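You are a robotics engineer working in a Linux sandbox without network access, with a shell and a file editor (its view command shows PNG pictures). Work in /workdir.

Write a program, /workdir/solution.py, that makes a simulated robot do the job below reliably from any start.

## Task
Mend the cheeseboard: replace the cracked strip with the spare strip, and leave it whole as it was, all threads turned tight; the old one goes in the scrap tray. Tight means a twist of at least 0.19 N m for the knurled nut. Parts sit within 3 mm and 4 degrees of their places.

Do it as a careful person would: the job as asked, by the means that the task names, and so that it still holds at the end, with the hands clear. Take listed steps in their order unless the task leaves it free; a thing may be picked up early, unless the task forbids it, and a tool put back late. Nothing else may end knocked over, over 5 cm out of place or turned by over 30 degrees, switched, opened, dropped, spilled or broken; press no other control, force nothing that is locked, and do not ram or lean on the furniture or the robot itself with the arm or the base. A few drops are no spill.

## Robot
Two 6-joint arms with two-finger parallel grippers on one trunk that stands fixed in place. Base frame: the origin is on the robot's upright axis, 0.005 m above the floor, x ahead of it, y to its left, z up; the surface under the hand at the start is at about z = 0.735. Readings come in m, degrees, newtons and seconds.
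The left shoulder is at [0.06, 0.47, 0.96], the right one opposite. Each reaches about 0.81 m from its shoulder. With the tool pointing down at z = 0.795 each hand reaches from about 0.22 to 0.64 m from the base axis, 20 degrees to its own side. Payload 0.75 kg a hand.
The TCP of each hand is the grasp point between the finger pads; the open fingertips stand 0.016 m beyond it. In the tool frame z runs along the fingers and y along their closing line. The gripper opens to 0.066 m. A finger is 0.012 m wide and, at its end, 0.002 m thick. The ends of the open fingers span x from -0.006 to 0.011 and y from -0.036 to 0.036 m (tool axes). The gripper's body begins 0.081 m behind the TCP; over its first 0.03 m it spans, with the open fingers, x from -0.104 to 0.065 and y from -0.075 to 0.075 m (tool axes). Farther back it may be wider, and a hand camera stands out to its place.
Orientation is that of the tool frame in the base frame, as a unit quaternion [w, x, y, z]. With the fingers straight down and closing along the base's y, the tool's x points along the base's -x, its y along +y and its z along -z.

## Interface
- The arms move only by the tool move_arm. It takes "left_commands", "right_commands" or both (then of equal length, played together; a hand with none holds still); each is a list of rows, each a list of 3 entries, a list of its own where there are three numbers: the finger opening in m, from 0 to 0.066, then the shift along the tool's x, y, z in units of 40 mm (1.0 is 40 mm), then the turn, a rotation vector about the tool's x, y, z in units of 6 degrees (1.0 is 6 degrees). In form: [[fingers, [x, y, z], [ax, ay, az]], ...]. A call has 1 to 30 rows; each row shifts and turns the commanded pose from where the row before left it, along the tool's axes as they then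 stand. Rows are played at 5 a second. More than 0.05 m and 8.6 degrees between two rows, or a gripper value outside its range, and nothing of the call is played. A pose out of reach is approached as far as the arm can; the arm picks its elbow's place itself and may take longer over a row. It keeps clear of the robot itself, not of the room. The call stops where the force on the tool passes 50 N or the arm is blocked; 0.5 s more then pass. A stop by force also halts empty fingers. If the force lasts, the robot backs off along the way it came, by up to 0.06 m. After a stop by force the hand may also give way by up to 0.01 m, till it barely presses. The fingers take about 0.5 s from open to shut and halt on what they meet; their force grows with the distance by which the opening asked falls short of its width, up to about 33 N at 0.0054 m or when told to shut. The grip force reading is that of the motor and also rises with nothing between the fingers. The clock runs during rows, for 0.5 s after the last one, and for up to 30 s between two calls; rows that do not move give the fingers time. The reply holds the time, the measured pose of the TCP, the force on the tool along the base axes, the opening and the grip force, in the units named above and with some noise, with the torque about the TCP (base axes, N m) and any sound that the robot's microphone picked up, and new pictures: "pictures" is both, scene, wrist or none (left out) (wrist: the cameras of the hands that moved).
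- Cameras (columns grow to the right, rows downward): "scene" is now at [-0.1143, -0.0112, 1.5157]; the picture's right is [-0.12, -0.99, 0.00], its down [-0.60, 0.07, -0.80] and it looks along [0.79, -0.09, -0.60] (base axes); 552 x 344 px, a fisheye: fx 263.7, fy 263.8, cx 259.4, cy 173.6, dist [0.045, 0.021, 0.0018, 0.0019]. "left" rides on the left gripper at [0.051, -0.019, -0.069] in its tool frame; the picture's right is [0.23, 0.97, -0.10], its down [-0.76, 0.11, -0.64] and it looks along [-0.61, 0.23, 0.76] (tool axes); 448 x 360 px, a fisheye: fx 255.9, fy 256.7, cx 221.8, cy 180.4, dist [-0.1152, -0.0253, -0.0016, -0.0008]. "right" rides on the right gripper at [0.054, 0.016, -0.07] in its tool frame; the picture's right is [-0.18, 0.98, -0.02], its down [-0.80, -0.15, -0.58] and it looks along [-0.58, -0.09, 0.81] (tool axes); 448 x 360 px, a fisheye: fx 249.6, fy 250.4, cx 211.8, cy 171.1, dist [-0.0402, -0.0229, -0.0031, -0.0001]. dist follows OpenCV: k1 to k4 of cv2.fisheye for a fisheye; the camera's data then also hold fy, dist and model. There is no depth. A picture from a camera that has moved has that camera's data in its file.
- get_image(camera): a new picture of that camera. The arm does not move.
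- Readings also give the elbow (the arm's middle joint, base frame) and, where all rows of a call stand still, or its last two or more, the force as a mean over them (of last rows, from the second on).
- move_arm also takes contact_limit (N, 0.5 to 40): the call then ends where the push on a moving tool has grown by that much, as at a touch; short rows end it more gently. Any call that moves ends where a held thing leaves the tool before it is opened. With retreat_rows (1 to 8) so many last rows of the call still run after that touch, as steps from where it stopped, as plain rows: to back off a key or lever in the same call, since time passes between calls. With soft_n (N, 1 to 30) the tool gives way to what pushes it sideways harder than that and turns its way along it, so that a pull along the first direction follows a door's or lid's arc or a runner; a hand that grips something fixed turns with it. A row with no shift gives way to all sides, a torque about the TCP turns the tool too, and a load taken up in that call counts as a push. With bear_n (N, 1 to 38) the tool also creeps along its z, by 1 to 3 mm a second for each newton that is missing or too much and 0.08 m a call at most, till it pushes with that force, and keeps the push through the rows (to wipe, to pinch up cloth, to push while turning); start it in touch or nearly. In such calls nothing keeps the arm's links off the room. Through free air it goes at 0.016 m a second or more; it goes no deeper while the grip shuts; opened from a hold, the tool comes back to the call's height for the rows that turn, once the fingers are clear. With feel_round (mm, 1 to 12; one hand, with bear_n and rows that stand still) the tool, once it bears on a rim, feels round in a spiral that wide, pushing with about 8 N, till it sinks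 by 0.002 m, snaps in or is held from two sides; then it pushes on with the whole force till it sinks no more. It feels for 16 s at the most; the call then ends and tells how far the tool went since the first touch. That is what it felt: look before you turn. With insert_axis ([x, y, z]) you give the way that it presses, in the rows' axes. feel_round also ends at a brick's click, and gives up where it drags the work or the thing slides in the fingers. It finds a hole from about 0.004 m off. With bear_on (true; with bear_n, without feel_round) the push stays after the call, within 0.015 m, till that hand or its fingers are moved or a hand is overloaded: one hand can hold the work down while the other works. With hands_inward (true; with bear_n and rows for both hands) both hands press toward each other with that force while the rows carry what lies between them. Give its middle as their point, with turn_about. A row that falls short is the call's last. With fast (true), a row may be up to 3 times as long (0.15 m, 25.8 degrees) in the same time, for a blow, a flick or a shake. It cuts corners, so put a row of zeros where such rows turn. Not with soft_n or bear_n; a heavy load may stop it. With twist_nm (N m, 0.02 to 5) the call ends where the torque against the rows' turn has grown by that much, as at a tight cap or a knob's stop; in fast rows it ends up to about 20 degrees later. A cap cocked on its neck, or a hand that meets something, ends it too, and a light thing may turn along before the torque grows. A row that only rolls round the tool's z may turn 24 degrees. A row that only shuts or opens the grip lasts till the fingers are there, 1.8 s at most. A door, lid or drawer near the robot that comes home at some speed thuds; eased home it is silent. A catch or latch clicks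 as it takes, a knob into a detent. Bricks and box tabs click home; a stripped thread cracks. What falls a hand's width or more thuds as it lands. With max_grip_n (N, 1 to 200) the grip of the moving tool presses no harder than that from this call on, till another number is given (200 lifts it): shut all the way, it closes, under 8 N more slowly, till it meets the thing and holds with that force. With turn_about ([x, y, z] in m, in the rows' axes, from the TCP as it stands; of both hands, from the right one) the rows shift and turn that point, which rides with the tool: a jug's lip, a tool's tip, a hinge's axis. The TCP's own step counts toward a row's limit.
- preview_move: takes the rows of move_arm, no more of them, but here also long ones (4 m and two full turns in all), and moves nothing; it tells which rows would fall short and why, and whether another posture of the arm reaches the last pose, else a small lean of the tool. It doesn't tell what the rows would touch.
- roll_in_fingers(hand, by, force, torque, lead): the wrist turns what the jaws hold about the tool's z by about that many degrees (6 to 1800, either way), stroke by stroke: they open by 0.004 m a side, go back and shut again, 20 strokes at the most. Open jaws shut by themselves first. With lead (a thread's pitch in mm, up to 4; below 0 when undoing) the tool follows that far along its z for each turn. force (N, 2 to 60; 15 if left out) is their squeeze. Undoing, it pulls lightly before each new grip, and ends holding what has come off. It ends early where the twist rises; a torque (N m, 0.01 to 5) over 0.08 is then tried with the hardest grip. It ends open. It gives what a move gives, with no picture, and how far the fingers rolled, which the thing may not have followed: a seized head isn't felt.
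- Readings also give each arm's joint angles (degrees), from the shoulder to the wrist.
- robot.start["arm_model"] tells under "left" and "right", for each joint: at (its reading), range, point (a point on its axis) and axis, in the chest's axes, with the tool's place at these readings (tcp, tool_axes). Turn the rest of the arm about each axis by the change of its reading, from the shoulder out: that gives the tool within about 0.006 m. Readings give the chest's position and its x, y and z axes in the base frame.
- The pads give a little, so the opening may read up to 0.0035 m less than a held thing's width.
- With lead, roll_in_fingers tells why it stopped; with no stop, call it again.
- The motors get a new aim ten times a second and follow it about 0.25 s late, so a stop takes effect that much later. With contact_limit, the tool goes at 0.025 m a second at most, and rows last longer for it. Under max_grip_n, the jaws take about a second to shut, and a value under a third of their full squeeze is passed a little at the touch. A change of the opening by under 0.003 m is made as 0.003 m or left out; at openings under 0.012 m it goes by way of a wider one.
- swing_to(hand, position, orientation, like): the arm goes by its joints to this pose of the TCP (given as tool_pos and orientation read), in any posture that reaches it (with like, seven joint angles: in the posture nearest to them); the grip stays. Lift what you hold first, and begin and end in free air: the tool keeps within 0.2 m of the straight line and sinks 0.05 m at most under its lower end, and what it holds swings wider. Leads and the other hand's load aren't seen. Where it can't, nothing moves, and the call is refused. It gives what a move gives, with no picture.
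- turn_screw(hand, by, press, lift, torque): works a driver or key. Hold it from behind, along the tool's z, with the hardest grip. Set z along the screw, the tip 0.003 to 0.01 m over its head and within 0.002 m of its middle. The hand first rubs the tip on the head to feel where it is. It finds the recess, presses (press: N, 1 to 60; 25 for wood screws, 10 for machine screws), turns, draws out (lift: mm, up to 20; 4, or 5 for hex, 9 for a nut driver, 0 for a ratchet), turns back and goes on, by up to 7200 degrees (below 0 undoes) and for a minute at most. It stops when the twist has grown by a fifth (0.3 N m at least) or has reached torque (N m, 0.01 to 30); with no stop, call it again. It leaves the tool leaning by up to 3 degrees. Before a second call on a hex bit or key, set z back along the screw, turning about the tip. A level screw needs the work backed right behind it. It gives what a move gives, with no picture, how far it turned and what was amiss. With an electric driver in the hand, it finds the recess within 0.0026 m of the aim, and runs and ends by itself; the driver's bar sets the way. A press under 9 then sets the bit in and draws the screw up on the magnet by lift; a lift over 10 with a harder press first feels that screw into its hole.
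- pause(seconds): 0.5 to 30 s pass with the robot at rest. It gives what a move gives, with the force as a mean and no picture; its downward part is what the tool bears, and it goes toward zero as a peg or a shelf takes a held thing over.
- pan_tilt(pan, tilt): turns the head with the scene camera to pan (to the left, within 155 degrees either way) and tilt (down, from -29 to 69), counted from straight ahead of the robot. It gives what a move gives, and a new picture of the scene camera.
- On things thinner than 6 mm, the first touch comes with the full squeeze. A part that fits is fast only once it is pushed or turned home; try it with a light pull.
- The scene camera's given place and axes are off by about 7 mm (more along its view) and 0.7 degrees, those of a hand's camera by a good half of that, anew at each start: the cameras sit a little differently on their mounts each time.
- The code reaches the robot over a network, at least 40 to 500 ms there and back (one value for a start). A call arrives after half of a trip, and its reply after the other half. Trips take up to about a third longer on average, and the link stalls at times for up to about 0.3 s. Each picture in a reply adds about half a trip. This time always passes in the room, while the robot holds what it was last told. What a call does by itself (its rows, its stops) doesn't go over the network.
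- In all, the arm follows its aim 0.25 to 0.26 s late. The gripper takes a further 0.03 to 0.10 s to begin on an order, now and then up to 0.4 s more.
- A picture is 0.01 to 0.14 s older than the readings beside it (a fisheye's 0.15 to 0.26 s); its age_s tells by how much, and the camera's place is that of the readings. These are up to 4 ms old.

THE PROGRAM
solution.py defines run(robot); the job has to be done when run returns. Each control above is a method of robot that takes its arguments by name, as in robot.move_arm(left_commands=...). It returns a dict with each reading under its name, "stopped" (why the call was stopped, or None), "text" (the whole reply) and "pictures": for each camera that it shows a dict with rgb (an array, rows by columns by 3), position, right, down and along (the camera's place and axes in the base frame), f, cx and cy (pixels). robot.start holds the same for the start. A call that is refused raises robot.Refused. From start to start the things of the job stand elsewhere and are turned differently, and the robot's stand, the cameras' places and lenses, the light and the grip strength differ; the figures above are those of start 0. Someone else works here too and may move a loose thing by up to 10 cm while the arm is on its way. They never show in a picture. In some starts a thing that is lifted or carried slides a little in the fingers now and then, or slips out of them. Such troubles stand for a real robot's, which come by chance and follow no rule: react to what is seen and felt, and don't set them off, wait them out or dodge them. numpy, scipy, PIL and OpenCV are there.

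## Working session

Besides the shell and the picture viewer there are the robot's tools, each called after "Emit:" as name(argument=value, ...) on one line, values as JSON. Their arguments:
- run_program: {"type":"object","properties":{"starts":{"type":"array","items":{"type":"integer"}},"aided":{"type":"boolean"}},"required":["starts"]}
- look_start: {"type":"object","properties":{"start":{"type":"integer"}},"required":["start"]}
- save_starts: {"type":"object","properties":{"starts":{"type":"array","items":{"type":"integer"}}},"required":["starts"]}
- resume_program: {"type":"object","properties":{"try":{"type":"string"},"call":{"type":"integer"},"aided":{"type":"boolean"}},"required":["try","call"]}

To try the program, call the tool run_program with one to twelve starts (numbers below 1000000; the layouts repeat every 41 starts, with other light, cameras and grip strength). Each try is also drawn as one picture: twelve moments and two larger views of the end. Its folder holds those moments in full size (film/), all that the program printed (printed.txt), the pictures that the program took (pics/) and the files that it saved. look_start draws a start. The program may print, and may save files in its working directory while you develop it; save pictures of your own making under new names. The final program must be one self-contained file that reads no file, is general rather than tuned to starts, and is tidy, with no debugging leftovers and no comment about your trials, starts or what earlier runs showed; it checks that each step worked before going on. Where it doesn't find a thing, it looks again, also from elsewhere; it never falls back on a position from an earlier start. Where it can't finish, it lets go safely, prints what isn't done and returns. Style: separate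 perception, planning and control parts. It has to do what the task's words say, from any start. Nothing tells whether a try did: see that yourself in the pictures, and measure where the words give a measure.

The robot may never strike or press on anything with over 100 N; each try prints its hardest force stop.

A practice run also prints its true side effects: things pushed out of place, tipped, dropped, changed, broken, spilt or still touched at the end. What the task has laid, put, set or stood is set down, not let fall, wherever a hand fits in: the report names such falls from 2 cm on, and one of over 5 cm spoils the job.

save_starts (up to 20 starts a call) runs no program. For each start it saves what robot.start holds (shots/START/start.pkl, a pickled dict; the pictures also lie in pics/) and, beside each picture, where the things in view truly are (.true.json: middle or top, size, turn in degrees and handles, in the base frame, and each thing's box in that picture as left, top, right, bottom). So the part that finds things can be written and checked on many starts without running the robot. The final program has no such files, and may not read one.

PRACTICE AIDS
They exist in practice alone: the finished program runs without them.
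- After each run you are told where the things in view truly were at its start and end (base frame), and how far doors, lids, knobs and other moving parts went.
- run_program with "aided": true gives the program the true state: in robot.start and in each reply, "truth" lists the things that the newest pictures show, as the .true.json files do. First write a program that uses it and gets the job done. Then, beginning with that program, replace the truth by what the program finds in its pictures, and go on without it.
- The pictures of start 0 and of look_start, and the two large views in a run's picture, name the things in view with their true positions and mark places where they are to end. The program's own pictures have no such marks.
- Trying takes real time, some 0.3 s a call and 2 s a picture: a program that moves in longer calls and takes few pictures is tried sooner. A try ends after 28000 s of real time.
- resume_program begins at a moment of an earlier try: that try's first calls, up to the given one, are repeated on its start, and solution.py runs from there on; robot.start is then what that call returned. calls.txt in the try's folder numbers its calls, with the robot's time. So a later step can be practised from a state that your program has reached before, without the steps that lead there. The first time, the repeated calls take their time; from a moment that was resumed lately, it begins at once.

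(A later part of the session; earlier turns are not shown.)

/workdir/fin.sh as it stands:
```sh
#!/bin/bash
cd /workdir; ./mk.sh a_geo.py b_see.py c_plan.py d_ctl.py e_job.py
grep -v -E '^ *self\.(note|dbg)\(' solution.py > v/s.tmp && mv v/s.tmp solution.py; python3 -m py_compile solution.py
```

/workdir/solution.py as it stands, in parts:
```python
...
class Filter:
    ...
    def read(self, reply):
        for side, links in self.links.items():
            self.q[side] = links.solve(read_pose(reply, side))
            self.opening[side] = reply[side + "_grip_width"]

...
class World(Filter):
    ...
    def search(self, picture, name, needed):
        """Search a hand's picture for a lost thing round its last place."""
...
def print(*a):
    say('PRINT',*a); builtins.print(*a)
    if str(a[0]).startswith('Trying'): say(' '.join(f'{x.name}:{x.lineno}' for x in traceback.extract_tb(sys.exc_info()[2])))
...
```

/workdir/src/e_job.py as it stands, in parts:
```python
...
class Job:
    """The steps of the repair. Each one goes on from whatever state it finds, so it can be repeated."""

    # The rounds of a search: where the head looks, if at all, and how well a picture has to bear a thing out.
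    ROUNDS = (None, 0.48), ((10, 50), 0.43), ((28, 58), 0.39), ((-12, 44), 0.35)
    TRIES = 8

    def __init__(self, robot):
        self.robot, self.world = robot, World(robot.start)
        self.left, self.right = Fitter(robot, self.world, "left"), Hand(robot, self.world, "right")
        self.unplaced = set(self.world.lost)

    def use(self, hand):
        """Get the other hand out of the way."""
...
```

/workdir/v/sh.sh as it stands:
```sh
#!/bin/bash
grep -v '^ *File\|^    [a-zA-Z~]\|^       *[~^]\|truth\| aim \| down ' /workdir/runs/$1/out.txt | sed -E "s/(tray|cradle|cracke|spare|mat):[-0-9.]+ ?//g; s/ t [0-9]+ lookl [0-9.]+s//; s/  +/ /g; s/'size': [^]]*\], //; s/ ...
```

Emit:
run_program(starts=[131,130,123,132,137,143,147,156], aided=true)

```text
start 131: the program ran to its end; ended at 962 s after 420 calls; force stops 0; side effects: none; picture: runs/045_start131/film.png
truly, at the start (base frame, m): rod strip middle [0.368, 0.112, 0.837], turned -91.0 degrees; padauk board strip middle [0.368, 0.112, 0.78], turned -91.0 degrees; maple board strip middle [0.368, 0.112, 0.8], turned -91.0 degrees; spare strip middle [0.428, 0.407, 0.759], turned -91.0 degrees; maple board strip middle [0.368, 0.112, 0.864], turned -91.0 degrees; handle strip middle [0.368, 0.112, 0.898], turned -91.0 degrees; knurled nut middle [0.368, 0.185, 0.927], turned -91.0 degrees; knurled nut middle [0.367, 0.039, 0.927], turned -91.0 degrees; cracked strip middle [0.368, 0.112, 0.832], turned -91.0 degrees; scrap tray top [0.37, -0.186, 0.734], turned -97.0 degrees; board cradle middle [0.368, 0.112, 0.747], turned -91.0 degrees; scrap tray middle [0.37, -0.186, 0.75], turned -97.0 degrees; repair parts board middle [0.34, 0.407, 0.738], turned -91.0 degrees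; leaflet middle [0.647, 0.089, 0.863], turned -95.0 degrees
truly, at the end (base frame, m): rod strip middle [0.367, 0.112, 0.837], turned -91.0 degrees; padauk board strip middle [0.367, 0.112, 0.78], turned -91.0 degrees; maple board strip middle [0.367, 0.112, 0.8], turned -91.0 degrees; spare strip middle [0.429, 0.406, 0.759], turned -91.0 degrees; maple board strip middle [0.367, 0.112, 0.864], turned -91.0 degrees; handle strip middle [0.367, 0.112, 0.898], turned -91.0 degrees; knurled nut middle [0.367, 0.518, 0.747], turned -93.0 degrees; knurled nut middle [0.314, 0.52, 0.747], turned 166.0 degrees; cracked strip middle [0.367, 0.112, 0.832], turned -91.0 degrees; scrap tray top [0.37, -0.186, 0.734], turned -97.0 degrees; repair parts board middle [0.341, 0.407, 0.738], turned -91.0 degrees; scrap tray middle [0.37, -0.186, 0.75], turned -97.0 degrees; board cradle middle [0.368, 0.112, 0.747], turned -91.0 degrees
drop [ 72. -39. 219.]
got far nut 0
drop [-279.   -5.  118.]
got near nut 0
drop [-175.  -77.  122.]
got far nut 0
end 420

start 130: the program ran to its end; ended at 1176 s after 495 calls; force stops 0; side effects: none; picture: runs/045_start130/film.png
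truly, at the start (base frame, m): rod strip middle [0.445, 0.087, 0.85], turned -91.0 degrees; padauk board strip middle [0.445, 0.087, 0.792], turned -91.0 degrees; maple board strip middle [0.445, 0.087, 0.812], turned -91.0 degrees; spare strip middle [0.51, 0.381, 0.77], turned -91.0 degrees; maple board strip middle [0.445, 0.087, 0.878], turned -91.0 degrees; handle strip middle [0.445, 0.087, 0.913], turned -91.0 degrees; knurled nut middle [0.447, 0.162, 0.943], turned -91.0 degrees; knurled nut middle [0.444, 0.011, 0.943], turned -91.0 degrees; cracked strip middle [0.445, 0.087, 0.845], turned -91.0 degrees; scrap tray top [0.338, -0.243, 0.744], turned -91.0 degrees; scrap tray middle [0.338, -0.243, 0.761], turned -91.0 degrees; board cradle middle [0.445, 0.087, 0.758], turned -91.0 degrees
truly, at the end (base frame, m): rod strip middle [0.445, 0.086, 0.85], turned -91.0 degrees; padauk board strip middle [0.445, 0.086, 0.792], turned -91.0 degrees; maple board strip middle [0.445, 0.086, 0.812], turned -91.0 degrees; spare strip middle [0.51, 0.381, 0.77], turned -91.0 degrees; maple board strip middle [0.445, 0.086, 0.878], turned -91.0 degrees; handle strip middle [0.445, 0.086, 0.913], turned -91.0 degrees; knurled nut middle [0.37, 0.227, 0.748], turned -55.0 degrees; cracked strip middle [0.445, 0.086, 0.845], turned -91.0 degrees; scrap tray top [0.338, -0.243, 0.744], turned -91.0 degrees; board cradle middle [0.445, 0.086, 0.758], turned -91.0 degrees; repair parts board middle [0.42, 0.382, 0.748], turned -91.0 degrees; scrap tray middle [0.338, -0.243, 0.761], turned -91.0 degrees; leaflet middle [0.766, 0.014, 0.873], turned -87.0 degrees
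drop [ 73. -58. 226.]
got far nut 1
drop [-89.  -2. 260.]
got near nut 25
drop [-18. -78. 346.]
got far nut 3
step 8 <run_path>.Trouble: the far nut slipped out

start 123: the program ran to its end; ended at 1111 s after 519 calls; force stops 0; side effects: none; picture: runs/045_start123/film.png
truly, at the start (base frame, m): rod strip middle [0.503, 0.077, 0.838], turned -89.0 degrees; padauk board strip middle [0.503, 0.077, 0.783], turned -89.0 degrees; maple board strip middle [0.503, 0.077, 0.802], turned -89.0 degrees; spare strip middle [0.554, 0.373, 0.763], turned -89.0 degrees; maple board strip middle [0.503, 0.077, 0.864], turned -89.0 degrees; handle strip middle [0.503, 0.077, 0.897], turned -89.0 degrees; knurled nut middle [0.502, 0.148, 0.925], turned -89.0 degrees; knurled nut middle [0.504, 0.007, 0.925], turned -89.0 degrees; cracked strip middle [0.503, 0.077, 0.833], turned -89.0 degrees; scrap tray top [0.37, -0.196, 0.739], turned -96.0 degrees; scrap tray middle [0.37, -0.196, 0.754], turned -96.0 degrees; board cradle middle [0.503, 0.077, 0.751], turned -89.0 degrees
truly, at the end (base frame, m): rod strip middle [0.503, 0.077, 0.838], turned -89.0 degrees; padauk board strip middle [0.503, 0.077, 0.783], turned -89.0 degrees; maple board strip middle [0.503, 0.077, 0.802], turned -89.0 degrees; spare strip middle [0.554, 0.373, 0.763], turned -89.0 degrees; maple board strip middle [0.503, 0.077, 0.864], turned -89.0 degrees; handle strip middle [0.503, 0.077, 0.897], turned -89.0 degrees; knurled nut middle [0.492, 0.479, 0.751], turned -102.0 degrees; knurled nut middle [0.441, 0.478, 0.751], turned 146.0 degrees; cracked strip middle [0.503, 0.077, 0.833], turned -89.0 degrees; scrap tray top [0.37, -0.196, 0.739], turned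 -96.0 degrees; scrap tray middle [0.37, -0.196, 0.754], turned -96.0 degrees; repair parts board middle [0.47, 0.372, 0.742], turned -89.0 degrees
drop [  1. -77. 183.]
got far nut 0
drop [-206.   -3.  166.]
got near nut 0
drop [-223.  -70.  100.]
got far nut 0
end 519

start 132: the program ran to its end; ended at 896 s after 383 calls; force stops 0; side effects: none; picture: runs/045_start132/film.png
truly, at the start (base frame, m): rod strip middle [0.372, 0.09, 0.854], turned -88.0 degrees; padauk board strip middle [0.372, 0.09, 0.795], turned -88.0 degrees; maple board strip middle [0.372, 0.09, 0.815], turned -88.0 degrees; spare strip middle [0.425, 0.386, 0.772], turned -88.0 degrees; maple board strip middle [0.372, 0.09, 0.882], turned -88.0 degrees; handle strip middle [0.372, 0.09, 0.918], turned -88.0 degrees; knurled nut middle [0.37, 0.166, 0.948], turned -88.0 degrees; knurled nut middle [0.375, 0.013, 0.948], turned -88.0 degrees; cracked strip middle [0.372, 0.09, 0.849], turned -88.0 degrees; scrap tray top [0.35, -0.23, 0.747], turned -90.0 degrees; board cradle middle [0.372, 0.09, 0.76], turned -88.0 degrees; repair parts board middle [0.299, 0.395, 0.751], turned -82.0 degrees; scrap tray middle [0.35, -0.23, 0.763], turned -90.0 degrees; leaflet middle [0.582, 0.011, 0.876], turned -81.0 degrees
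truly, at the end (base frame, m): rod strip middle [0.372, 0.09, 0.854], turned -88.0 degrees; padauk board strip middle [0.372, 0.09, 0.795], turned -88.0 degrees; maple board strip middle [0.372, 0.09, 0.815], turned -89.0 degrees; spare strip middle [0.425, 0.386, 0.772], turned -88.0 degrees; maple board strip middle [0.372, 0.09, 0.882], turned -89.0 degrees; handle strip middle [0.373, 0.09, 0.918], turned -88.0 degrees; knurled nut middle [0.31, 0.514, 0.76], turned -35.0 degrees; knurled nut middle [0.341, 0.283, 0.76], turned 7.0 degrees; cracked strip middle [0.372, 0.09, 0.849], turned -89.0 degrees; scrap tray top [0.35, -0.23, 0.747], turned -90.0 degrees; scrap tray middle [0.35, -0.23, 0.763], turned -90.0 degrees; repair parts board middle [0.3, 0.395, 0.751], turned -82.0 degrees; board cradle middle [0.372, 0.09, 0.76], turned -88.0 degrees
drop [-196.  -22.  118.]
got far nut 0
drop [-78.   0. 231.]
got near nut 1
drop [ 32. -86. 228.]
got far nut 0
end 383

start 137: the program ran to its end; ended at 1002 s after 403 calls; force stops 0; side effects: the hand isn't clear of striped nut2; picture: runs/045_start137/film.png
truly, at the start (base frame, m): rod strip middle [0.38, 0.136, 0.853], turned -88.0 degrees; padauk board strip middle [0.38, 0.136, 0.794], turned -88.0 degrees; maple board strip middle [0.38, 0.136, 0.814], turned -88.0 degrees; spare strip middle [0.433, 0.433, 0.771], turned -88.0 degrees; maple board strip middle [0.38, 0.136, 0.882], turned -88.0 degrees; handle strip middle [0.38, 0.136, 0.918], turned -88.0 degrees; knurled nut middle [0.378, 0.213, 0.948], turned -88.0 degrees; knurled nut middle [0.382, 0.059, 0.948], turned -88.0 degrees; cracked strip middle [0.38, 0.136, 0.848], turned -88.0 degrees; scrap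 tray top [0.451, -0.165, 0.745], turned -96.0 degrees; board cradle middle [0.38, 0.136, 0.759], turned -88.0 degrees; scrap tray middle [0.451, -0.165, 0.762], turned -96.0 degrees; leaflet middle [0.627, 0.247, 0.874], turned -90.0 degrees; repair parts board middle [0.341, 0.43, 0.749], turned -88.0 degrees
truly, at the end (base frame, m): rod strip middle [0.38, 0.136, 0.853], turned -88.0 degrees; padauk board strip middle [0.38, 0.136, 0.794], turned -88.0 degrees; maple board strip middle [0.38, 0.136, 0.814], turned -88.0 degrees; spare strip middle [0.433, 0.433, 0.771], turned -88.0 degrees; maple board strip middle [0.38, 0.136, 0.882], turned -88.0 degrees; handle strip middle [0.38, 0.136, 0.918], turned -88.0 degrees; knurled nut middle [0.364, 0.547, 0.758], turned -14.0 degrees; knurled nut middle [0.311, 0.549, 0.758], turned 46.0 degrees; cracked strip middle [0.38, 0.136, 0.848], turned -88.0 degrees; scrap tray top [0.451, -0.165, 0.745], turned -96.0 degrees; repair parts board middle [0.341, 0.43, 0.749], turned -88.0 degrees; finishing pyramid middle [0.366, 0.884, 0.9], turned 161.0 degrees; oiled cherry cheese board middle [0.243, 0.936, 0.69], turned 91.0 degrees; board cradle middle [0.38, 0.136, 0.759], turned -88.0 degrees; scrap tray middle [0.451, -0.165, 0.762], turned -96.0 degrees; leaflet middle [0.627, 0.247, 0.874], turned -90.0 degrees
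drop [ 75. -40. 229.]
Trying again, as the far nut is not seen in its place.
Trying again, as the far nut is not seen in its place.
step 4 <run_path>.Trouble: the far nut slipped out

start 143: the program ran to its end; ended at 1413 s after 646 calls; force stops 0; side effects: none; picture: runs/045_start143/film.png
truly, at the start (base frame, m): rod strip middle [0.442, 0.036, 0.841], turned -88.0 degrees; padauk board strip middle [0.442, 0.036, 0.785], turned -88.0 degrees; maple board strip middle [0.442, 0.036, 0.804], turned -88.0 degrees; spare strip middle [0.487, 0.333, 0.764], turned -88.0 degrees; maple board strip middle [0.442, 0.036, 0.868], turned -88.0 degrees; handle strip middle [0.442, 0.036, 0.902], turned -88.0 degrees; knurled nut middle [0.439, 0.108, 0.93], turned -88.0 degrees; knurled nut middle [0.445, -0.037, 0.93], turned -88.0 degrees; cracked strip middle [0.442, 0.036, 0.836], turned -88.0 degrees; scrap tray top [0.451, -0.255, 0.74], turned -82.0 degrees; board cradle middle [0.442, 0.036, 0.752], turned -88.0 degrees; scrap tray middle [0.451, -0.255, 0.755], turned -82.0 degrees; repair parts board middle [0.4, 0.329, 0.743], turned -88.0 degrees
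truly, at the end (base frame, m): rod strip middle [0.442, 0.036, 0.841], turned -88.0 degrees; padauk board strip middle [0.442, 0.036, 0.785], turned -88.0 degrees; maple board strip middle [0.442, 0.036, 0.804], turned -88.0 degrees; spare strip middle [0.488, 0.333, 0.764], turned -88.0 degrees; maple board strip middle [0.442, 0.035, 0.868], turned -88.0 degrees; handle strip middle [0.442, 0.035, 0.902], turned -88.0 degrees; knurled nut middle [0.421, 0.44, 0.752], turned -39.0 degrees; knurled nut middle [0.368, 0.439, 0.752], turned -148.0 degrees; cracked strip middle [0.442, 0.036, 0.836], turned -88.0 degrees; scrap tray top [0.451, -0.255, 0.74], turned -82.0 degrees; repair parts board middle [0.401, 0.329, 0.743], turned -88.0 degrees; scrap tray middle [0.451, -0.255, 0.755], turned -82.0 degrees
drop [ 70. -74. 216.]
Trying again, as the far nut is not seen in its place.
got far nut 0
drop [-220.   -5.  155.]
got near nut 1
drop [-113.  -82.  145.]
Trying again, as the far nut is not seen in its place.
got far nut 0
end 646

start 147: the program ran to its end; ended at 1551 s after 714 calls; force stops 0; side effects: striped nut2 on the floor; striped nut2 was dropped, not set down; striped nut1 was dropped, not set down; picture: runs/045_start147/film.png
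truly, at the start (base frame, m): rod strip middle [0.456, 0.059, 0.846], turned -86.0 degrees; padauk board strip middle [0.456, 0.059, 0.786], turned -86.0 degrees; maple board strip middle [0.456, 0.059, 0.807], turned -86.0 degrees; spare strip middle [0.5, 0.357, 0.763], turned -86.0 degrees; maple board strip middle [0.456, 0.059, 0.875], turned -86.0 degrees; handle strip middle [0.456, 0.059, 0.912], turned -86.0 degrees; knurled nut middle [0.45, 0.137, 0.942], turned -86.0 degrees; knurled nut middle [0.461, -0.019, 0.942], turned -86.0 degrees; cracked strip middle [0.456, 0.059, 0.841], turned -86.0 degrees; scrap tray top [0.503, -0.262, 0.737], turned -85.0 degrees; board cradle middle [0.456, 0.059, 0.75], turned -86.0 degrees; scrap tray middle [0.503, -0.262, 0.754], turned -85.0 degrees
truly, at the end (base frame, m): rod strip middle [0.455, 0.059, 0.846], turned -86.0 degrees; padauk board strip middle [0.455, 0.059, 0.786], turned -86.0 degrees; maple board strip middle [0.455, 0.059, 0.807], turned -86.0 degrees; spare strip middle [0.5, 0.357, 0.763], turned -86.0 degrees; maple board strip middle [0.455, 0.059, 0.875], turned -86.0 degrees; handle strip middle [0.456, 0.059, 0.912], turned -86.0 degrees; knurled nut middle [0.428, 0.469, 0.75], turned -167.0 degrees; cracked strip middle [0.455, 0.059, 0.841], turned -86.0 degrees; scrap tray top [0.503, -0.262, 0.737], turned -85.0 degrees; board cradle middle [0.456, 0.059, 0.75], turned -86.0 degrees; repair parts board middle [0.407, 0.351, 0.74], turned -86.0 degrees; scrap tray middle [0.503, -0.262, 0.754], turned -85.0 degrees
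drop [ 76. -80. 232.]
got far nut 0
drop [-205.   -3.  183.]
got near nut 0
Trying again, as the far nut is not seen in its place.
drop [ 77. -10. 231.]
Trying again, as cannot find the far nut.
Trying again, as cannot find the far nut.
step 8 <run_path>.Trouble: cannot find the far nut

start 156: the program ran to its end; ended at 1403 s after 514 calls; force stops 0; side effects: none; picture: runs/045_start156/film.png
truly, at the start (base frame, m): rod strip middle [0.479, 0.146, 0.845], turned -86.0 degrees; padauk board strip middle [0.479, 0.146, 0.784], turned -86.0 degrees; maple board strip middle [0.479, 0.146, 0.805], turned -86.0 degrees; spare strip middle [0.524, 0.445, 0.761], turned -86.0 degrees; maple board strip middle [0.479, 0.146, 0.874], turned -86.0 degrees; handle strip middle [0.479, 0.146, 0.911], turned -86.0 degrees; knurled nut middle [0.474, 0.225, 0.942], turned -86.0 degrees; knurled nut middle [0.484, 0.068, 0.942], turned -86.0 degrees; cracked strip middle [0.479, 0.146, 0.84], turned -86.0 degrees; scrap tray top [0.359, -0.12, 0.735], turned -82.0 degrees; scrap tray middle [0.359, -0.12, 0.752], turned -82.0 degrees; repair parts board middle [0.491, 0.455, 0.739], turned -99.0 degrees; board cradle middle [0.479, 0.146, 0.749], turned -86.0 degrees
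truly, at the end (base frame, m): rod strip middle [0.479, 0.146, 0.845], turned -86.0 degrees; padauk board strip middle [0.478, 0.146, 0.784], turned -86.0 degrees; maple board strip middle [0.478, 0.146, 0.805], turned -86.0 degrees; spare strip middle [0.524, 0.445, 0.761], turned -86.0 degrees; maple board strip middle [0.478, 0.146, 0.875], turned -86.0 degrees; handle strip middle [0.478, 0.146, 0.911], turned -86.0 degrees; knurled nut middle [0.482, 0.58, 0.748], turned 65.0 degrees; knurled nut middle [0.497, -0.071, 0.744], turned 148.0 degrees; cracked strip middle [0.479, 0.146, 0.84], turned -86.0 degrees; scrap tray top [0.358, -0.12, 0.735], turned -81.0 degrees; board cradle middle [0.479, 0.146, 0.749], turned -86.0 degrees; scrap tray middle [0.358, -0.12, 0.752], turned -81.0 degrees; repair parts board middle [0.491, 0.455, 0.739], turned -99.0 degrees
drop [ 76.  -3. 234.]
Trying again, as cannot find the far nut.
Trying again, as cannot find the far nut.
step 4 <run_path>.Trouble: cannot find the far nut
```

```bash
cd /workdir; f(){ sed -n "/=== step $2/,/=== step $3/p" runs/045_start$1/out.txt | grep -v -E "^   face|False moved|^  File|^    [a-zA-Z~]|^Trace|^$|^The above|^     +[~^]" | sed -E 's/ +/ /g; s/(tray|cradle|spare|mat|near n):[-0-9.]+ //g; s/lookl [0-9.]+s//; s/truth far nut/T/' | awk '/^ T/{printf "%s",$0; next}{printf "\n%s",$0}' | cut -c1-150; }; f 137 4 5; echo; f 143 4 5; echo;  f 130 8 9 | tail -12
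```

```text
=== step 4 recover far nut call 214 t 565.60
 find left far nut True moved [-172. -8. -13.] yaw 0 face 0 support 0.28 scale 1.017
229 t 616  ('far nut',) far nu:0.52 
 truth spare d[10. -8. 1.] tilt0 yaw-88.0 near nut d[10. -8. 1.] tilt0 yaw-14.0 far nut d[ 8. -4. 0.] tilt180 yaw11.0
232 t 620  ('far nut',) far nu:0.43 
 truth spare d[10. -8. 1.] tilt0 yaw-88.0 near nut d[10. -8. 1.] tilt0 yaw-14.0 far nut d[ 8. -4. 0.] tilt180 yaw11.0
234 t 624  far nu:0.43 
 truth spare d[10. -8. 1.] tilt0 yaw-88.0 near nut d[10. -8. 1.] tilt0 yaw-14.0 far nut d[ 8. -4. 0.] tilt180 yaw11.0
237 t 628  | hold [ 0.63 -0.03 -8.44 172.95 1.32 49.24]
 truth spare d[10. -8. 1.] tilt0 yaw-88.0 near nut d[10. -8. 1.] tilt0 yaw-14.0 far nut d[ 7. -5. 0.] tilt180 yaw12.0
240 t 642  | hold [ 0.77 -0.03 -6.94 172.82 1.31 49.76]
 truth spare d[10. -8. 1.] tilt0 yaw-88.0 near nut d[10. -8. 1.] tilt0 yaw-14.0 far nut d[ 8. -7. 5.] tilt134 yaw52.0
248 t 655  far nu:0.67 
 truth spare d[10. -8. 1.] tilt0 yaw-88.0 near nut d[ 9. -8. 1.] tilt0 yaw-13.0 far nut d[ 9. -7. 1.] tilt180 yaw45.0
251 t 664  ('far nut',) far nu:0.66 
 truth near nut d[ 9. -9. 1.] tilt0 yaw-13.0 far nut d[ 9. -7. 1.] tilt180 yaw45.0
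254 t 668  ('far nut',) far nu:0.59 
 truth spare d[ 9. -9. 1.] tilt0 yaw-88.0 near nut d[ 9. -9. 1.] tilt0 yaw-13.0 far nut d[ 9. -7. 1.] tilt180 yaw45.0
256 t 672  far nu:0.42 
 truth spare d[ 9. -9. 1.] tilt0 yaw-88.0 near nut d[ 9. -9. 2.] tilt0 yaw-13.0 far nut d[ 9. -6. 2.] tilt180 yaw45.0
259 t 677  far nu:0.53 | hold [ 0.13 0.09 -6.89 156.78 65.87 -27.15]
 truth spare d[ 9. -9. 1.] tilt0 yaw-88.0 near nut d[ 9. -9. 2.] tilt0 yaw-13.0 far nut d[ 8. -7. 1.] tilt179 yaw44.0
262 t 685  far nu:0.58 | hold [ 0.17 0.08 -6.61 156.84 66.03 -28.06]
 truth spare d[ 9. -9. 1.] tilt0 yaw-88.0 near nut d[10. -8. 1.] tilt0 yaw-13.0 far nut d[ 9. -8. 2.] tilt180 yaw164.0
269 t 698  far nu:0.66 
 truth spare d[ 9. -9. 1.] tilt0 yaw-88.0 near nut d[10. -8. 1.] tilt0 yaw-13.0 far nut d[ 8. -8. 2.] tilt180 yaw164.0
272 t 704  ('far nut',) far nu:0.79 
 truth spare d[10. -9. 1.] tilt0 yaw-88.0 near nut d[10. -8. 1.] tilt0 yaw-13.0 far nut d[ 8. -7. 2.] tilt180 yaw164.0
275 t 709  ('far nut',) far nu:0.73 
 truth spare d[10. -8. 1.] tilt0 yaw-88.0 near nut d[10. -8. 1.] tilt0 yaw-13.0 far nut d[ 8. -7. 1.] tilt180 yaw164.0
277 t 713  far nu:0.63 
 truth spare d[10. -8. 1.] tilt0 yaw-88.0 near nut d[10. -8. 2.] tilt0 yaw-13.0 far nut d[ 8. -7. 2.] tilt180 yaw164.0
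280 t 717  far nu:0.66 | hold [ -0.03 -1.47 -5.24 -99.11 -98.4 -43.41]
 truth spare d[10. -8. 1.] tilt0 yaw-88.0 near nut d[10. -8. 2.] tilt0 yaw-13.0 far nut d[ 8. -8. 1.] tilt180 yaw165.0
283 t 727  far nu:0.60 | hold [ 0.07 -1.39 -5.42 -99.06 -98.54 -43.67]
 truth spare d[10. -9. 1.] tilt0 yaw-88.0 near nut d[10. -8. 2.] tilt0 yaw-13.0 far nut d[ 9. -8. 2.] tilt89 yaw-178.0
290 t 740  far nu:0.54 
 truth spare d[10. -9. 1.] tilt0 yaw-88.0 near nut d[10. -8. 2.] tilt0 yaw-13.0 far nut d[ 9. -7. 1.] tilt90 yaw-178.0
293 t 748  ('far nut',) 
 truth spare d[10. -9. 1.] tilt0 yaw-88.0 near nut d[10. -8. 2.] tilt0 yaw-13.0 far nut d[ 9. -7. 1.] tilt90 yaw-178.0
296 t 752  ('far nut',) 
 truth spare d[10. -9. 1.] tilt0 yaw-88.0 near nut d[10. -8. 2.] tilt0 yaw-13.0 far nut d[ 9. -7. 1.] tilt90 yaw-178.0
PRINT Trying again, as the far nut is not seen in its place.
attempt:2170 fetch:2105 pick_up:1698 approach:1659 look:1632 g:2267 take_in:2237 take_in:1124
 find left far nut True moved [ 0. 0. -5.] yaw 0 face 0 support 0.39 scale 1.013
321 t 822  ('far nut',) far nu:0.65 
 truth spare d[10. -9. 1.] tilt0 yaw-88.0 near nut d[10. -8. 2.] tilt0 yaw-13.0 far nut d[10. -7. 2.] tilt90 yaw-178.0
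324 t 827  ('far nut',) far nu:0.63 
 truth spare d[10. -9. 1.] tilt0 yaw-88.0 near nut d[10. -8. 2.] tilt0 yaw-13.0 far nut d[10. -7. 1.] tilt90 yaw-178.0
327 t 833  far nu:0.54 
 truth spare d[10. -9. 1.] tilt0 yaw-88.0 near nut d[10. -8. 2.] tilt0 yaw-13.0 far nut d[10. -7. 1.] tilt90 yaw-178.0
330 t 837  far nu:0.73 | hold [ 3.99 -0.22 -7.6 30.58 109.22 109.39]
 truth spare d[ 9. -9. 1.] tilt0 yaw-88.0 near nut d[10. -8. 2.] tilt0 yaw-13.0 far nut d[10. -8. 2.] tilt90 yaw-178.0
333 t 842  | hold [ 3.96 -0.25 -7.59 30.51 109.35 109.21]
 truth spare d[10. -9. 1.] tilt0 yaw-88.0 near nut d[10. -8. 2.] tilt0 yaw-13.0 far nut d[ 9. -7. 1.] tilt90 yaw-179.0
340 t 854  far nu:0.14 
 truth spare d[10. -9. 1.] tilt0 yaw-88.0 near nut d[10. -8. 2.] tilt0 yaw-13.0 far nut d[31. -6. 1.] tilt90 yaw-178.0
343 t 862  ('far nut',) 
 truth spare d[10. -8. 1.] tilt0 yaw-88.0 near nut d[10. -8. 2.] tilt0 yaw-13.0 far nut d[31. -6. 1.] tilt90 yaw-178.0
346 t 866  ('far nut',) 
 truth spare d[10. -8. 1.] tilt0 yaw-88.0 near nut d[10. -8. 2.] tilt0 yaw-13.0 far nut d[31. -6. 1.] tilt90 yaw-178.0
PRINT Trying again, as the far nut is not seen in its place.
attempt:2170 fetch:2105 pick_up:1698 approach:1659 look:1632 g:2267 take_in:2237 take_in:1124
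 find left far nut True moved [-20. 0. -5.] yaw 0 face 0 support 0.36 scale 1.013
373 t 937  ('far nut',) 
 truth spare d[10. -9. 1.] tilt0 yaw-88.0 near nut d[11. -8. 2.] tilt0 yaw-13.0 far nut d[ 9. -7. 1.] tilt90 yaw-178.0
376 t 941  ('far nut',) far nu:0.45 
 truth spare d[10. -9. 1.] tilt0 yaw-88.0 near nut d[11. -8. 2.] tilt0 yaw-13.0 far nut d[ 9. -7. 1.] tilt90 yaw-178.0
379 t 948  far nu:0.63 
 truth spare d[10. -8. 1.] tilt0 yaw-88.0 near nut d[11. -8. 2.] tilt0 yaw-13.0 far nut d[ 9. -7. 1.] tilt90 yaw-178.0
382 t 952  far nu:0.56 | hold [ 0. 1.14 -7.65 32.84 -32.64 85.69]
 truth spare d[10. -8. 1.] tilt0 yaw-88.0 near nut d[11. -8. 2.] tilt0 yaw-13.0 far nut d[ 9. -8. 2.] tilt90 yaw-179.0
386 t 969  far nu:0.58 | hold [ 0.16 1.15 -8.11 32.77 -32.75 85.73]
 truth spare d[10. -8. 1.] tilt0 yaw-88.0 near nut d[11. -8. 2.] tilt0 yaw-13.0 far nut d[11. -8. 3.] tilt1 yaw46.0
393 t 981  far nu:0.72 
 truth spare d[10. -8. 1.] tilt0 yaw-88.0 near nut d[10. -9. 2.] tilt0 yaw-14.0 far nut d[10. -8. 2.] tilt0 yaw46.0
396 t 990  ('far nut',) far nu:0.79 
 truth spare d[10. -9. 1.] tilt0 yaw-88.0 near nut d[11. -9. 2.] tilt0 yaw-14.0 far nut d[11. -8. 2.] tilt0 yaw46.0
399 t 994  ('far nut',) far nu:0.78 
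 truth spare d[10. -8. 1.] tilt0 yaw-88.0 near nut d[10. -9. 2.] tilt0 yaw-14.0 far nut d[11. -8. 2.] tilt0 yaw46.0
401 t 998  far nu:0.62 
 truth spare d[10. -8. 1.] tilt0 yaw-88.0 near nut d[10. -9. 2.] tilt0 yaw-14.0 far nut d[11. -8. 2.] tilt0 yaw46.0
 STOP 403 stopped in row 4 (left hand): the held thing left the tool; the commanded pose is now the measured one
<run_path>.Trouble: the far nut slipped out
<run_path>.Trouble: the far nut slipped out
PRINT step 4 <run_path>.Trouble: the far nut slipped out


=== step 4 recover far nut call 304 t 683.00
 find left far nut True moved [-36. 184. -12.] yaw 0 face 0 support 0.49 scale 0.964
321 t 737  ('far nut',) far nu:0.66 
324 t 741  ('far nut',) far nu:0.63 
326 t 744  far nu:0.68 
329 t 748  far nu:0.59 | hold [ 1.39 -0.21 -8.04 176.94 0.34 -29.75] T d[-1. 2. -3.] tilt180 yaw-134.0
334 t 770  far nu:0.53 | hold [ 1.24 -0.2 -7.88 176.96 0.39 -30.65] T d[-2. 3. -3.] tilt180 yaw169.0
342 t 782  far nu:0.67  T d[-2. 3. -2.] tilt180 yaw170.0
345 t 790  ('far nut',) far nu:0.63  T d[-2. 4. -2.] tilt180 yaw170.0
348 t 794  ('far nut',) far nu:0.54  T d[-2. 4. -2.] tilt180 yaw170.0
351 t 800  far nu:0.42  T d[-2. 4. -2.] tilt180 yaw170.0
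354 t 803  far nu:0.41 | hold [ 0.07 -1.72 -5.07 -98.72 -99.04 -43.85] T d[-2. 4. -2.] tilt179 yaw169.0
357 t 811  far nu:0.73 | hold [ 0.2 -1.71 -5.19 -98.57 -98.95 -44.07] T d[-2. 4. -2.] tilt90 yaw-178.0
365 t 823  far nu:0.62  T d[-2. 4. -1.] tilt90 yaw-178.0
368 t 830  ('far nut',) far nu:0.54  T d[-3. 4. -1.] tilt90 yaw-178.0
371 t 834  ('far nut',)  T d[-3. 4. -1.] tilt90 yaw-178.0
PRINT Trying again, as the far nut is not seen in its place.
attempt:2170 fetch:2105 pick_up:1698 approach:1659 look:1632 g:2267 take_in:2237 take_in:1124
 find left far nut True moved [ 0. 0. -5.] yaw 0 face 0 support 0.46 scale 0.961
394 t 895  ('far nut',) far nu:0.51  T d[-3. 4. -1.] tilt90 yaw-178.0
397 t 899  ('far nut',) far nu:0.43  T d[-3. 4. -1.] tilt90 yaw-178.0
399 t 903  far nu:0.59  T d[-3. 4. -1.] tilt90 yaw-178.0
402 t 907  far nu:0.58 | hold [ -0.16 0.76 -5.9 33.09 -32.94 85.81] T d[-2. 3. -2.] tilt90 yaw-178.0
406 t 921  far nu:0.76 | hold [ -0.13 0.85 -6.11 33.15 -32.84 85.77] T d[-2. 3. -1.] tilt0 yaw-103.0
414 t 933  far nu:0.78 
418 t 946  ('far nut',) far nu:0.82 
421 t 950  ('far nut',) far nu:0.75 
423 t 954  far nu:0.51 
426 t 958  far nu:0.59 | hold [-0.52 -0.05 -8.33 0.19 40.37 0.02] T d[-3. 3. -1.] tilt0 yaw-102.0
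PRINT got far nut 0
429 t 962  far nu:0.56 | hold [-0.47 -0.02 -8.24 0.34 40.28 0.08] T d[-2. 3. -1.] tilt0 yaw-102.0
436 t 973  far nu:0.77 
=== step 5 droptest near nut call 436 t 973.00


=== step 8 recover far nut call 472 t 1126.10
 find left far nut True moved [ 0. 20. -0.] yaw 0 face 0 support 0.55 scale 1.002
485 t 1158  ('far nut',) far nu:0.70 
488 t 1162  ('far nut',) far nu:0.64 
490 t 1166  far nu:0.60 
493 t 1170  far nu:0.45 | hold [-1.35 0.03 -8.32 -0.25 31.93 -0.16] T d[ 3. 1. -2.] tilt3 yaw7.0
PRINT got far nut 3
 STOP 495 stopped in row 8 (left hand): the held thing left the tool; the commanded pose is now the measured one
<run_path>.Trouble: the far nut slipped out
PRINT step 8 <run_path>.Trouble: the far nut slipped out
```

```bash
cd /workdir; grep -h -A1 "slipped out" runs/0*/out.txt | grep -E "^(PRINT Try|attempt)" | sed -E 's/:[0-9]+//g; s/PRINT Trying again, as the //; s/ slipped out.//' | paste - - | sed -E 's/attempt //; s/ expect check_grip//' | sort | uniq -c | sort -rn | head -30; wc -l v/r_new.txt; grep -c ' ok ' v/r_new.txt; grep -v ' ok ' v/r_new.txt | cut -c1-150 | head -12; echo; grep -v ' ok ' v/r_old.txt | cut -c1-120
```

```text
      4 near nut	set_aside park set_down approach travel
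      3 far nut	set_aside park set_down approach travel
      3 cracked	scrap take_off pull_off
      2 handle	set_aside park set_down
      1 spare	fit_strip enter_rods approach travel
      1 maple	fit_strip enter_rods approach travel
      1 handle	set_aside park set_down approach travel
      1 far nut	fit_nut start_thread approach travel
      1 cracked	scrap set_down approach travel
30 v/r_new.txt
0
Traceback (most recent call last):
  File "/workdir/v/snap/rmock.py", line 56, in <module>
    for f,a in J.steps(): J.attempt(f,a)
                          ~~~~~~~~~^^^^^
  File "/workdir/v/snap/src/e_job.py", line 564, in attempt
    return step(name)
  File "/workdir/v/snap/src/e_job.py", line 519, in fit_strip
    self.fetch(name)
    ~~~~~~~~~~^^^^^^
  File "/workdir/v/snap/src/e_job.py", line 499, in fetch
    left.pick_up(name, plan_grip(world, "left", name, grips), face and righted(name, face))
    ~~~~~~~~~~~~^^^^^^^^^^^^^^^^^^^^^^^^^^^^^^^^^^^^^^^^^^^^^^^^^^^^^^^^^^^^^^^^^^^^^^^^^^^

1043 3 FAIL scrap cracked there is no room for the cracked 453 193 10s <c[390. 148. -95.] t[ 365. -185.  -89.]> <cracked
1115 35 FAIL scrap cracked there is no room for the cracked 398 172 10s <c[332. 129. -88.] t[ 380. -209.  -81.]> [there 
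1148 28 FAIL scrap cracked there is no room for the cracked 395 171 12s <c[377. 105. -84.] t[ 368. -166. -105.]> [there 
1155 35 FAIL scrap cracked there is no room for the cracked 401 172 11s <c[350. 121. -86.] t[ 379. -202.  -89.]> [there 
1194 34 FAIL scrap cracked the right hand has no clear way 437 200 17s <c[382. 128. -97.] t[ 449. -144. -133.]> <cracked
```

```bash
cd /workdir; tail -18 v/r_new.txt | cut -c1-160; cat rmock.py
```

```text
  File "/workdir/v/snap/rmock.py", line 11, in pu
    MOVES[0]-=1; g=plan_grip(W,s.side,name,grips); s.fingers=opening_for(name,g); s.travel(shift(z=.075)@W.pose(name)@g)
                   ~~~~~~~~~^^^^^^^^^^^^^^^^^^^^^
  File "/workdir/v/snap/src/c_plan.py", line 321, in plan_grip
    _, [(_, grip)] = roomiest(world, name, [(rest, [(side, grip)]) for grip in grips], ground, 16 * MM, least)
                     ~~~~~~~~^^^^^^^^^^^^^^^^^^^^^^^^^^^^^^^^^^^^^^^^^^^^^^^^^^^^^^^^^^^^^^^^^^^^^^^^^^^^^^^^^
  File "/workdir/v/snap/src/c_plan.py", line 233, in roomiest
    rooms = sorted(zip(map(room, options), options), key=lambda entry: -entry[0])
  File "/workdir/v/snap/src/c_plan.py", line 225, in room
    points = np.vstack(load + [apply(grip, hand_points(opening_for(name, grip))) for _, grip in grips])
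                                                       ~~~~~~~~~~~^^^^^^^^^^^^
  File "/workdir/v/snap/src/c_plan.py", line 42, in opening_for
    return max(OPEN, width_in(name, grip) + 15 * MM)
                     ~~~~~~~~^^^^^^^^^^^^
  File "/workdir/v/snap/src/c_plan.py", line 33, in width_in
    return size_of(name)[np.abs(grip[:3, 1]).argmax()]
                                ~~~~^^^^^^^
IndexError: too many indices for array: array is 1-dimensional, but 2 were indexed
"""randomised kinematic dry run"""
from mock import *
import mock
mock.INFO=INFO=[]
c_plan.roomiest=mock._r
Job.find_lost=lambda s:None
_pu=Hand.pick_up; RS=[None]; MOVES=[0]
def pu(s,name,grips,face):
    W=s.world; rs=RS[0]
    if MOVES[0] and rs.random()<.25:
        MOVES[0]-=1; g=plan_grip(W,s.side,name,grips); s.fingers=opening_for(name,g); s.travel(shift(z=.075)@W.pose(name)@g)
        p,yaw,f=W.place(name)
        for _ in range(99):
            a=rs.uniform(0,6.3); d=rs.uniform(.03,.1)*np.array([np.cos(a),np.sin(a),0]); W.lay(name,p+d,yaw,f,spread())
            c=clearance(apply(W.sized(name),Block(*bounds_of(name),.002).lines[:,:3]),obstacles(W,(name,'mat','bench')))
            if c>GAP and W.middle(name)[0]>.2: break
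        INFO.append(f'<{name} {(W.middle(name)[:2]*1000).round()} gap {c*1000:.0f}>')
        W.lost.add(name); 
        for v in list(plan_views(W,s.side,W.middle(name)))[:1]: s.travel(v)
        W.lost.discard(name)
        if 'nut' in name:
            k=0
            for v in plan_near_views(W,name):
                if possible(plan_way,W,'left',v,None): s.travel(v); k+=1
            INFO.append(f'views{k}')
        raise Trouble('moved')
    _pu(s,name,grips,face)
Hand.pick_up=pu; GAP=float(os.environ.get('GAP',.001))
_to=Hand.take_over
def to(s,name):
    _to(s,name); rs=RS[0]; t=s.world.things[name]
    if 'nut' not in name and rs.random()<.3: t.local=shift(*PINCH)@shift(rs.normal()*.002,0,abs(rs.normal())*.002)@turn(y=rs.normal()*2*DEG)@shift(*-PINCH)@t.local
Hand.take_over=to
def pr(*a):
    if str(a[0]).startswith(('Trying','The left','The right')) and 'moved' not in a[0]: INFO.append('['+a[0][17:]+' '.join(x.name for x in traceback.extract_tb(sys.exc_info()[2])[1:])+']')
e_job.print=pr
def build(seed):
    k=seed%40; rs=RS[0]=np.random.default_rng(seed); INFO.clear(); MOVES[0]=2
    R=Rec(Fake(k)); J=Job(R); truth_find(J); W=J.world
    W.mean+=W.root()@rs.normal(size=W.root().shape[1])*np.isin(np.arange(len(W.mean)),np.r_[W.index['left zero'],W.index['right zero']])
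    W.assume('scale',[rs.uniform(.93,1.08)],[.01]); W.assume('bench',[rs.uniform(.729,.752)],[.001])
    if seed>=1000:
        def other():
            K=Job(Rec(Fake(int(rs.integers(40))))); truth_find(K); return K.world
        B,C=other(),other(); jit=lambda a,b:shift(*rs.normal(size=2)*a*MM)@turn(z=rs.normal()*b*DEG)
        c=W.pose('cradle')@jit(8,1.5); put=lambda n,T:W.lay(n,T[:3,3],heading(T),0,spread())
        put('cradle',c); put('mat',c@inverse(C.pose('cradle'))@C.pose('mat')); put('spare',c@inverse(C.pose('cradle'))@C.pose('spare'))
        put('tray',shift(y=c[1,3]-B.pose('cradle')[1,3])@B.pose('tray')@jit(8,5)); INFO.append(f"<c{v6(c)[[0,1,5]].round()} t{v6(W.pose('tray'))[[0,1,5]].round()}>")
    return R,J,W
if __name__=='__main__':
  for seed in map(int,sys.argv[1:]):
    R,J,W=build(seed); t=time.time(); f=build; a=''
    try:
        J.use(J.left).rest()
        for n in W.LOOSE: J.seek(J.right if n=='tray' else J.left,n)
        for f,a in J.steps(): J.attempt(f,a)
        J.withdraw(); res='ok' if '[' not in ''.join(i for i in INFO if i[0]!='<') else 'RETRY'
    except Trouble as e: res=f'FAIL {f.__name__} {a} {e}'
    builtins.print(seed,seed%40,res,round(R._r.r['clock']),R.n,f'{time.time()-t:.0f}s',*dict.fromkeys(INFO)); sys.stdout.flush()
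```

```bash
cd /workdir; sed -i 's/g=plan_grip(W,s.side,name,grips);/g=grips;/' rmock.py; sed -i 's/    TRIES = 8/    TRIES = 10/' src/e_job.py; ./fin.sh; python - <<'E'
import re
s=open('/workdir/solution.py').read()
for n in ('gleam','is_false','guesses','find_nut','tell_face','routes_between','free_grips','plan_grip','plan_free_grip','plan_near_views','seek','confirm','examine','find_lost','attempt'):
    m=re.search(r'^( *)def %s\(.*?(?=^\1(def|@|class) |^\S|\Z)'%n,s,re.S|re.M) or None
    i=re.search(r'^ *def %s\('%n,s,re.M).start(); j=re.search(r'\n\n+ {0,4}(def|@|class|#) ',s[i:]).start(); print(s[i:i+j]+'\n')
print(max(map(len,s.splitlines())),[l[:60] for l in s.splitlines() if len(l)>125])
E
python -m pyflakes solution.py 2>&1 | head
```

```text
    def gleam(self, centres, radius):
        """How much yellower some balls in the camera's frame look than what is round them, and than most of them."""
        _, green, blue = cv2.split(cv2.blur(self.smooth, (3, 3)) + 8)
        uv, size = self.project(centres), self.focal[0] * radius / np.linalg.norm(centres, axis=1)
        inner, outer = (sample(np.log(green / blue), uv[:, None] + size[:, None, None] * circle(0, 0, share, 12)[:, :2])
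                        for share in (0.6, 1.6))
        inner, outer, shown = inner.mean(1), np.percentile(outer, 75, axis=1), self.shows(uv)
        return shown * (inner - np.maximum(outer, np.percentile(inner[shown], 80) if shown.any() else 0))

    def is_false(self, picture, name):
        """Whether a part cannot be where its edges seem to be."""
        return name in HEIGHT and (self.is_buried(name) or self.is_bare(picture, name))

    def guesses(self, picture, name, tiles):
        """Copies of the estimate with a lost thing in one likely place each, and how much each is favoured."""
        upset = name in self.upset
        if upset and self.is_on_rods(name, 0):
            trial = self.fork()
            trial.put_on_rods(name)
            yield trial, 1.0
        places = [place for face in range(1 + upset) for place in self.candidates(picture, name, face, tiles)]
        most = max((place[0] for place in places), default=1.0)
        if picture.camera != "scene":
            places.append((0.9 * most, *self.place(name)))
        sd = spread(10, 3, 2 if upset else 1, 2) if name in HEIGHT else spread(20, 0, 0, 3)
        for weight, point, yaw, face in places:
            trial = self.fork()
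            trial.lay(name, point, yaw, face, sd)
            yield trial, weight / most * (1 - 0.05 * bool(face) - 0.5 * upset * self.distance(name, point))

    def find_nut(self, picture, name, needed):
        """A nut can roll far, and from afar it shows by the colour of its brass rather than by its edges."""
        trial, last = self.fork(), self.middle(name)
        trial.observe(picture)
        lens, moves = trial.pose(picture.camera + " lens"), np.mgrid[-80:81, -80:81, :1].reshape(3, -1).T * 4 * MM
        points = moves + (*last[:2], trial["bench"][0] + 11 * MM)
        points[:, 2] += np.select([trial.is_over(ground, points) for ground in LEVEL], [*LEVEL.values()]) * self.scale
        scores = picture.gleam(apply(inverse(lens), points), NUT_RADIUS) * (1 - 1.5 * np.linalg.norm(moves, axis=1))
        for other in trial.known:
            back, beyond = np.linalg.inv(trial.sized(other)), (points - lens[:3, 3]) * (other in trial.loose_parts())
            for solid in trial.things[other].solids:
                scores[solid.hides(apply(back, lens[:3, 3]), apply(back, points + beyond))] = 0
        scores[apply(inverse(trial.pose("cradle")), points)[:, 1] > LEAFLET[1]] = 0
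        for point in self.mistaken + [trial.middle(other) for other in trial.known if other in NUTS]:
            scores[np.linalg.norm(points - point, axis=1) < 16 * MM] = 0
        trial.lay(name, points[scores.argmax()], 0, 0, spread(4, 2, 1, 1))
        if trial.is_on_rods(name, 0):
            trial.put_on_rods(name, THREAD)
        return (scores.max(), trial) if scores.max() > needed - self.LEAST else (0.0, None)

    def tell_face(self, name, sights):
        """Find how a part rests from close pictures; tell whether they show it at all."""
        nut, yaw = name in NUTS, self.place(name)[1]
        ways = [(0, 0), (2, 0), *((1, k * 30 * DEG) for k in range(12))] if nut else [(1, yaw), (3, yaw)]
        results = [self.try_face(name, sights, *way) for way in ways]
        if nut and max(result[1] for result in results) < self.SURE:
            leaning = itertools.product((0, 2), np.arange(0, 180, 45) * DEG, (-35 * DEG, 35 * DEG))
            results += [self.try_face(name, sights, *way) for way in leaning]
        _, support, trial = max(results, key=lambda result: result[0])
        if support < self.LEAST or trial.is_buried(name):
            return False
        self.adopt(trial)
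        self.upset.discard(name)
        self.trusted.add(name)
        return True

def routes_between(world, side, up, over, held):
    """Ways across from one pose to another. A nut is best carried in front of the board, not along its top."""
    board = world.pose("board")
    ends = apply(inverse(board), [up[:3, 3], over[:3, 3]])[:, 0]
    corners = np.clip(ends, -LENGTH / 2, LENGTH / 2)
    if held in NUTS and np.ptp(corners) > LENGTH / 2:
        first, last, route = world.joints_for(side, up), world.joints_for(side, over), [up]
        for x, share in zip(corners, (corners - ends[0]) / (ends[1] - ends[0])):
            q = first + share * (last - first)
            point = *apply(board, (x, -80 * MM, 0))[:2], up[2, 3] + share * (over - up)[2, 3]
            q[:5] = world.joints_for(side, pose(world.tool_at(side, q), point))[:5]
            route.append(world.tool_at(side, q))
        yield route + [over]
    yield [up, over]
    yield [up, pose(up, (up[0, 3], *over[1:3, 3])), over]

def free_grips(world, side, name, face, lean=0, depth=None):
    """Grips from above on a part that rests on some face, the best first."""
    top = inverse(lying(name, face, world.scale)) @ shift(z=size_of(name, face)[2] * world.scale)
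    if name in NUTS:
        depth, step, alongs = (NUT_RADIUS, 90, (3, -3)) if face % 2 else (depth or DEPTH[name], 15, (0,))
        return [top @ turn(z=azimuth * DEG) @ shift(x=along * MM) @ grip_pose(0, tilt * DEG, depth)
                for tilt in (0, 20, -20, 32, -32, 44, -44) for azimuth in range(0, 360, step) for along in alongs]
    line = top @ shift(z=-(depth or DEPTH[name])) @ turn(x=lean * DEG)
    return [line @ turn(z=azimuth) @ shift(x=along * MM) @ grip_pose(0, tilt * DEG, 0)
            for along in (-12, 20, -45, 45) for azimuth in (0, np.pi)[::SIGN[side]] for tilt in (25, 10, 40, -10, -30)]

def plan_grip(world, side, name, grips, least=MARGIN):
    """Of some grips on a part that stands free, the first that has room."""
    rest = world.pose(name)
    if name in NUTS:
        level = [grip for grip in grips if abs((rest @ grip)[2, 1]) < np.sin(15 * DEG)]
        grips = sorted(level, key=lambda grip: np.abs(world.joints_for(side, rest @ grip)[[3, 5]]).sum())
        grips.sort(key=lambda grip: clearance(apply(rest @ grip, hand_points(OPEN)), surroundings(world)) == 0)
    ground = world.ground(world.middle(name) - 30 * MM * rest[:3, :3] @ FACES[world.face(name)][2, :3])
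    _, [(_, grip)] = roomiest(world, name, [(rest, [(side, grip)]) for grip in grips], ground, 16 * MM, least)
    return grip

def plan_free_grip(world, side, name):
    """Any grip on a part that stands free: next to other things, a shallow one or one that leans away from them."""
    kinds = (0, None), (12, None), (-12, None), (0, 7 * MM), (24, None), (-24, None)
    for least, kind in itertools.product((MARGIN, 0.5 * MM), ((0, None), (0, 4 * MM)) if name in NUTS else kinds):
        with contextlib.suppress(Trouble):
            return plan_grip(world, side, name, free_grips(world, side, name, world.face(name), *kind), least)
    raise Trouble(f"the {name} is hemmed in or out of reach")

def plan_near_views(world, name):
    """Poses from which the left hand's camera sees a nut aslant or a strip from above, each from another side."""
    boxes, hand = obstacles(world, ()) + surroundings(world), hand_points(WIDE_OPEN)
    point, tilts = world.middle(name), (-28, -15) if name in NUTS else (20, 10)
    screens = obstacles(world, (name, world.ground(point), "bench", "mat", "cradle"))
    for quarter in range(0, 360, 90):
        for back, tilt, azimuth in itertools.product((50, 80, 120), tilts, range(quarter, quarter + 90, 30)):
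            tool = shift(*point) @ grip_pose(azimuth * DEG, tilt * DEG, 0) @ shift(z=-back * MM)
            in_sight = clearance(np.linspace((tool @ world.mount["left"])[:3, 3], point, 30)[:-3], screens) > 5 * MM
            if in_sight and reaches(world, "left", tool, 0) and clearance(apply(tool, hand), boxes) > 18 * MM:
                yield tool
                break

    def seek(self, hand, name, needed=World.SURE):
        """Look at a thing from well above; if it is lost, from several sides of where it should be."""
        world = self.world
        for view in plan_views(world, hand.side, world.middle(name)):
            if not self.use(hand).held:
                hand.fingers = WIDE_OPEN
            if name not in world.lost:
                return hand.approach(view, name)
            hand.travel(view)
            before = world.fork()
            world.search(hand.picture(), name, needed)
            self.confirm(before)
            if name not in world.lost:
                return

    def confirm(self, before):
        """Make sure of the parts that were found from afar; one that isn't there is lost as before."""
        world = self.world
        for name in world.loose_parts():
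            if world.needs_close_look(name) and not self.left.held and not self.examine(name):
                world.mistaken.append(world.middle(name))
                world.lose(name, before)

    def examine(self, name):
        """Look closely at a part that may have toppled; tell whether it is there."""
        world, left, sights = self.world, self.use(self.left), []
        left.fingers = WIDE_OPEN
        for view in plan_near_views(world, name):
            if possible(plan_way, world, "left", view, None):
                left.travel(view)
                picture = left.picture()
                sights.append((left.reply, picture))
        return world.tell_face(name, sights) if sights else name not in NUTS

    def find_lost(self):
        world = self.world
        self.confirm(world)
        for view, needed in self.ROUNDS:
            if view and world.lost:
                self.use(self.left).rest()
                reply = self.robot.pan_tilt(pan=view[0], tilt=view[1])
                self.unplaced -= world.spot(Picture("scene", reply["pictures"]["scene"]), needed)
            for name in list(world.things):
                if name in world.lost and not self.unplaced & {name, "cradle"}:
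                    self.seek(self.right if world.middle(name)[1] < -0.08 else self.left, name, needed)
        if world.lost:
            raise Trouble("cannot find the " + ", ".join(sorted(world.lost)))

    def attempt(self, step, name):
        """Do a step. After trouble, get clear and try again, now and then from the resting pose."""
        self.world.trusted.clear()
        for count in range(1, self.TRIES + 1):
            if count % 2:
                self.world.mistaken.clear()
            try:
                if count > 1:
                    self.left.back_off()
                    self.right.back_off()
                if count % 3 == 0:
                    self.use(self.left).rest()
                self.find_lost()
                return step(name)
            except (Trouble, self.robot.Refused) as trouble:
                if count == self.TRIES:
                    raise Trouble(trouble) from trouble
                print(f"Trying again, as {trouble}.")

128 ['        bench = picture.project(apply(back @ self.pose("benc', '        last = {other: self.middle(other) for other in (self', '        view = world.seat("handle") @ shift(0, -aside * MM, ']
python3.13: No module named pyflakes
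```

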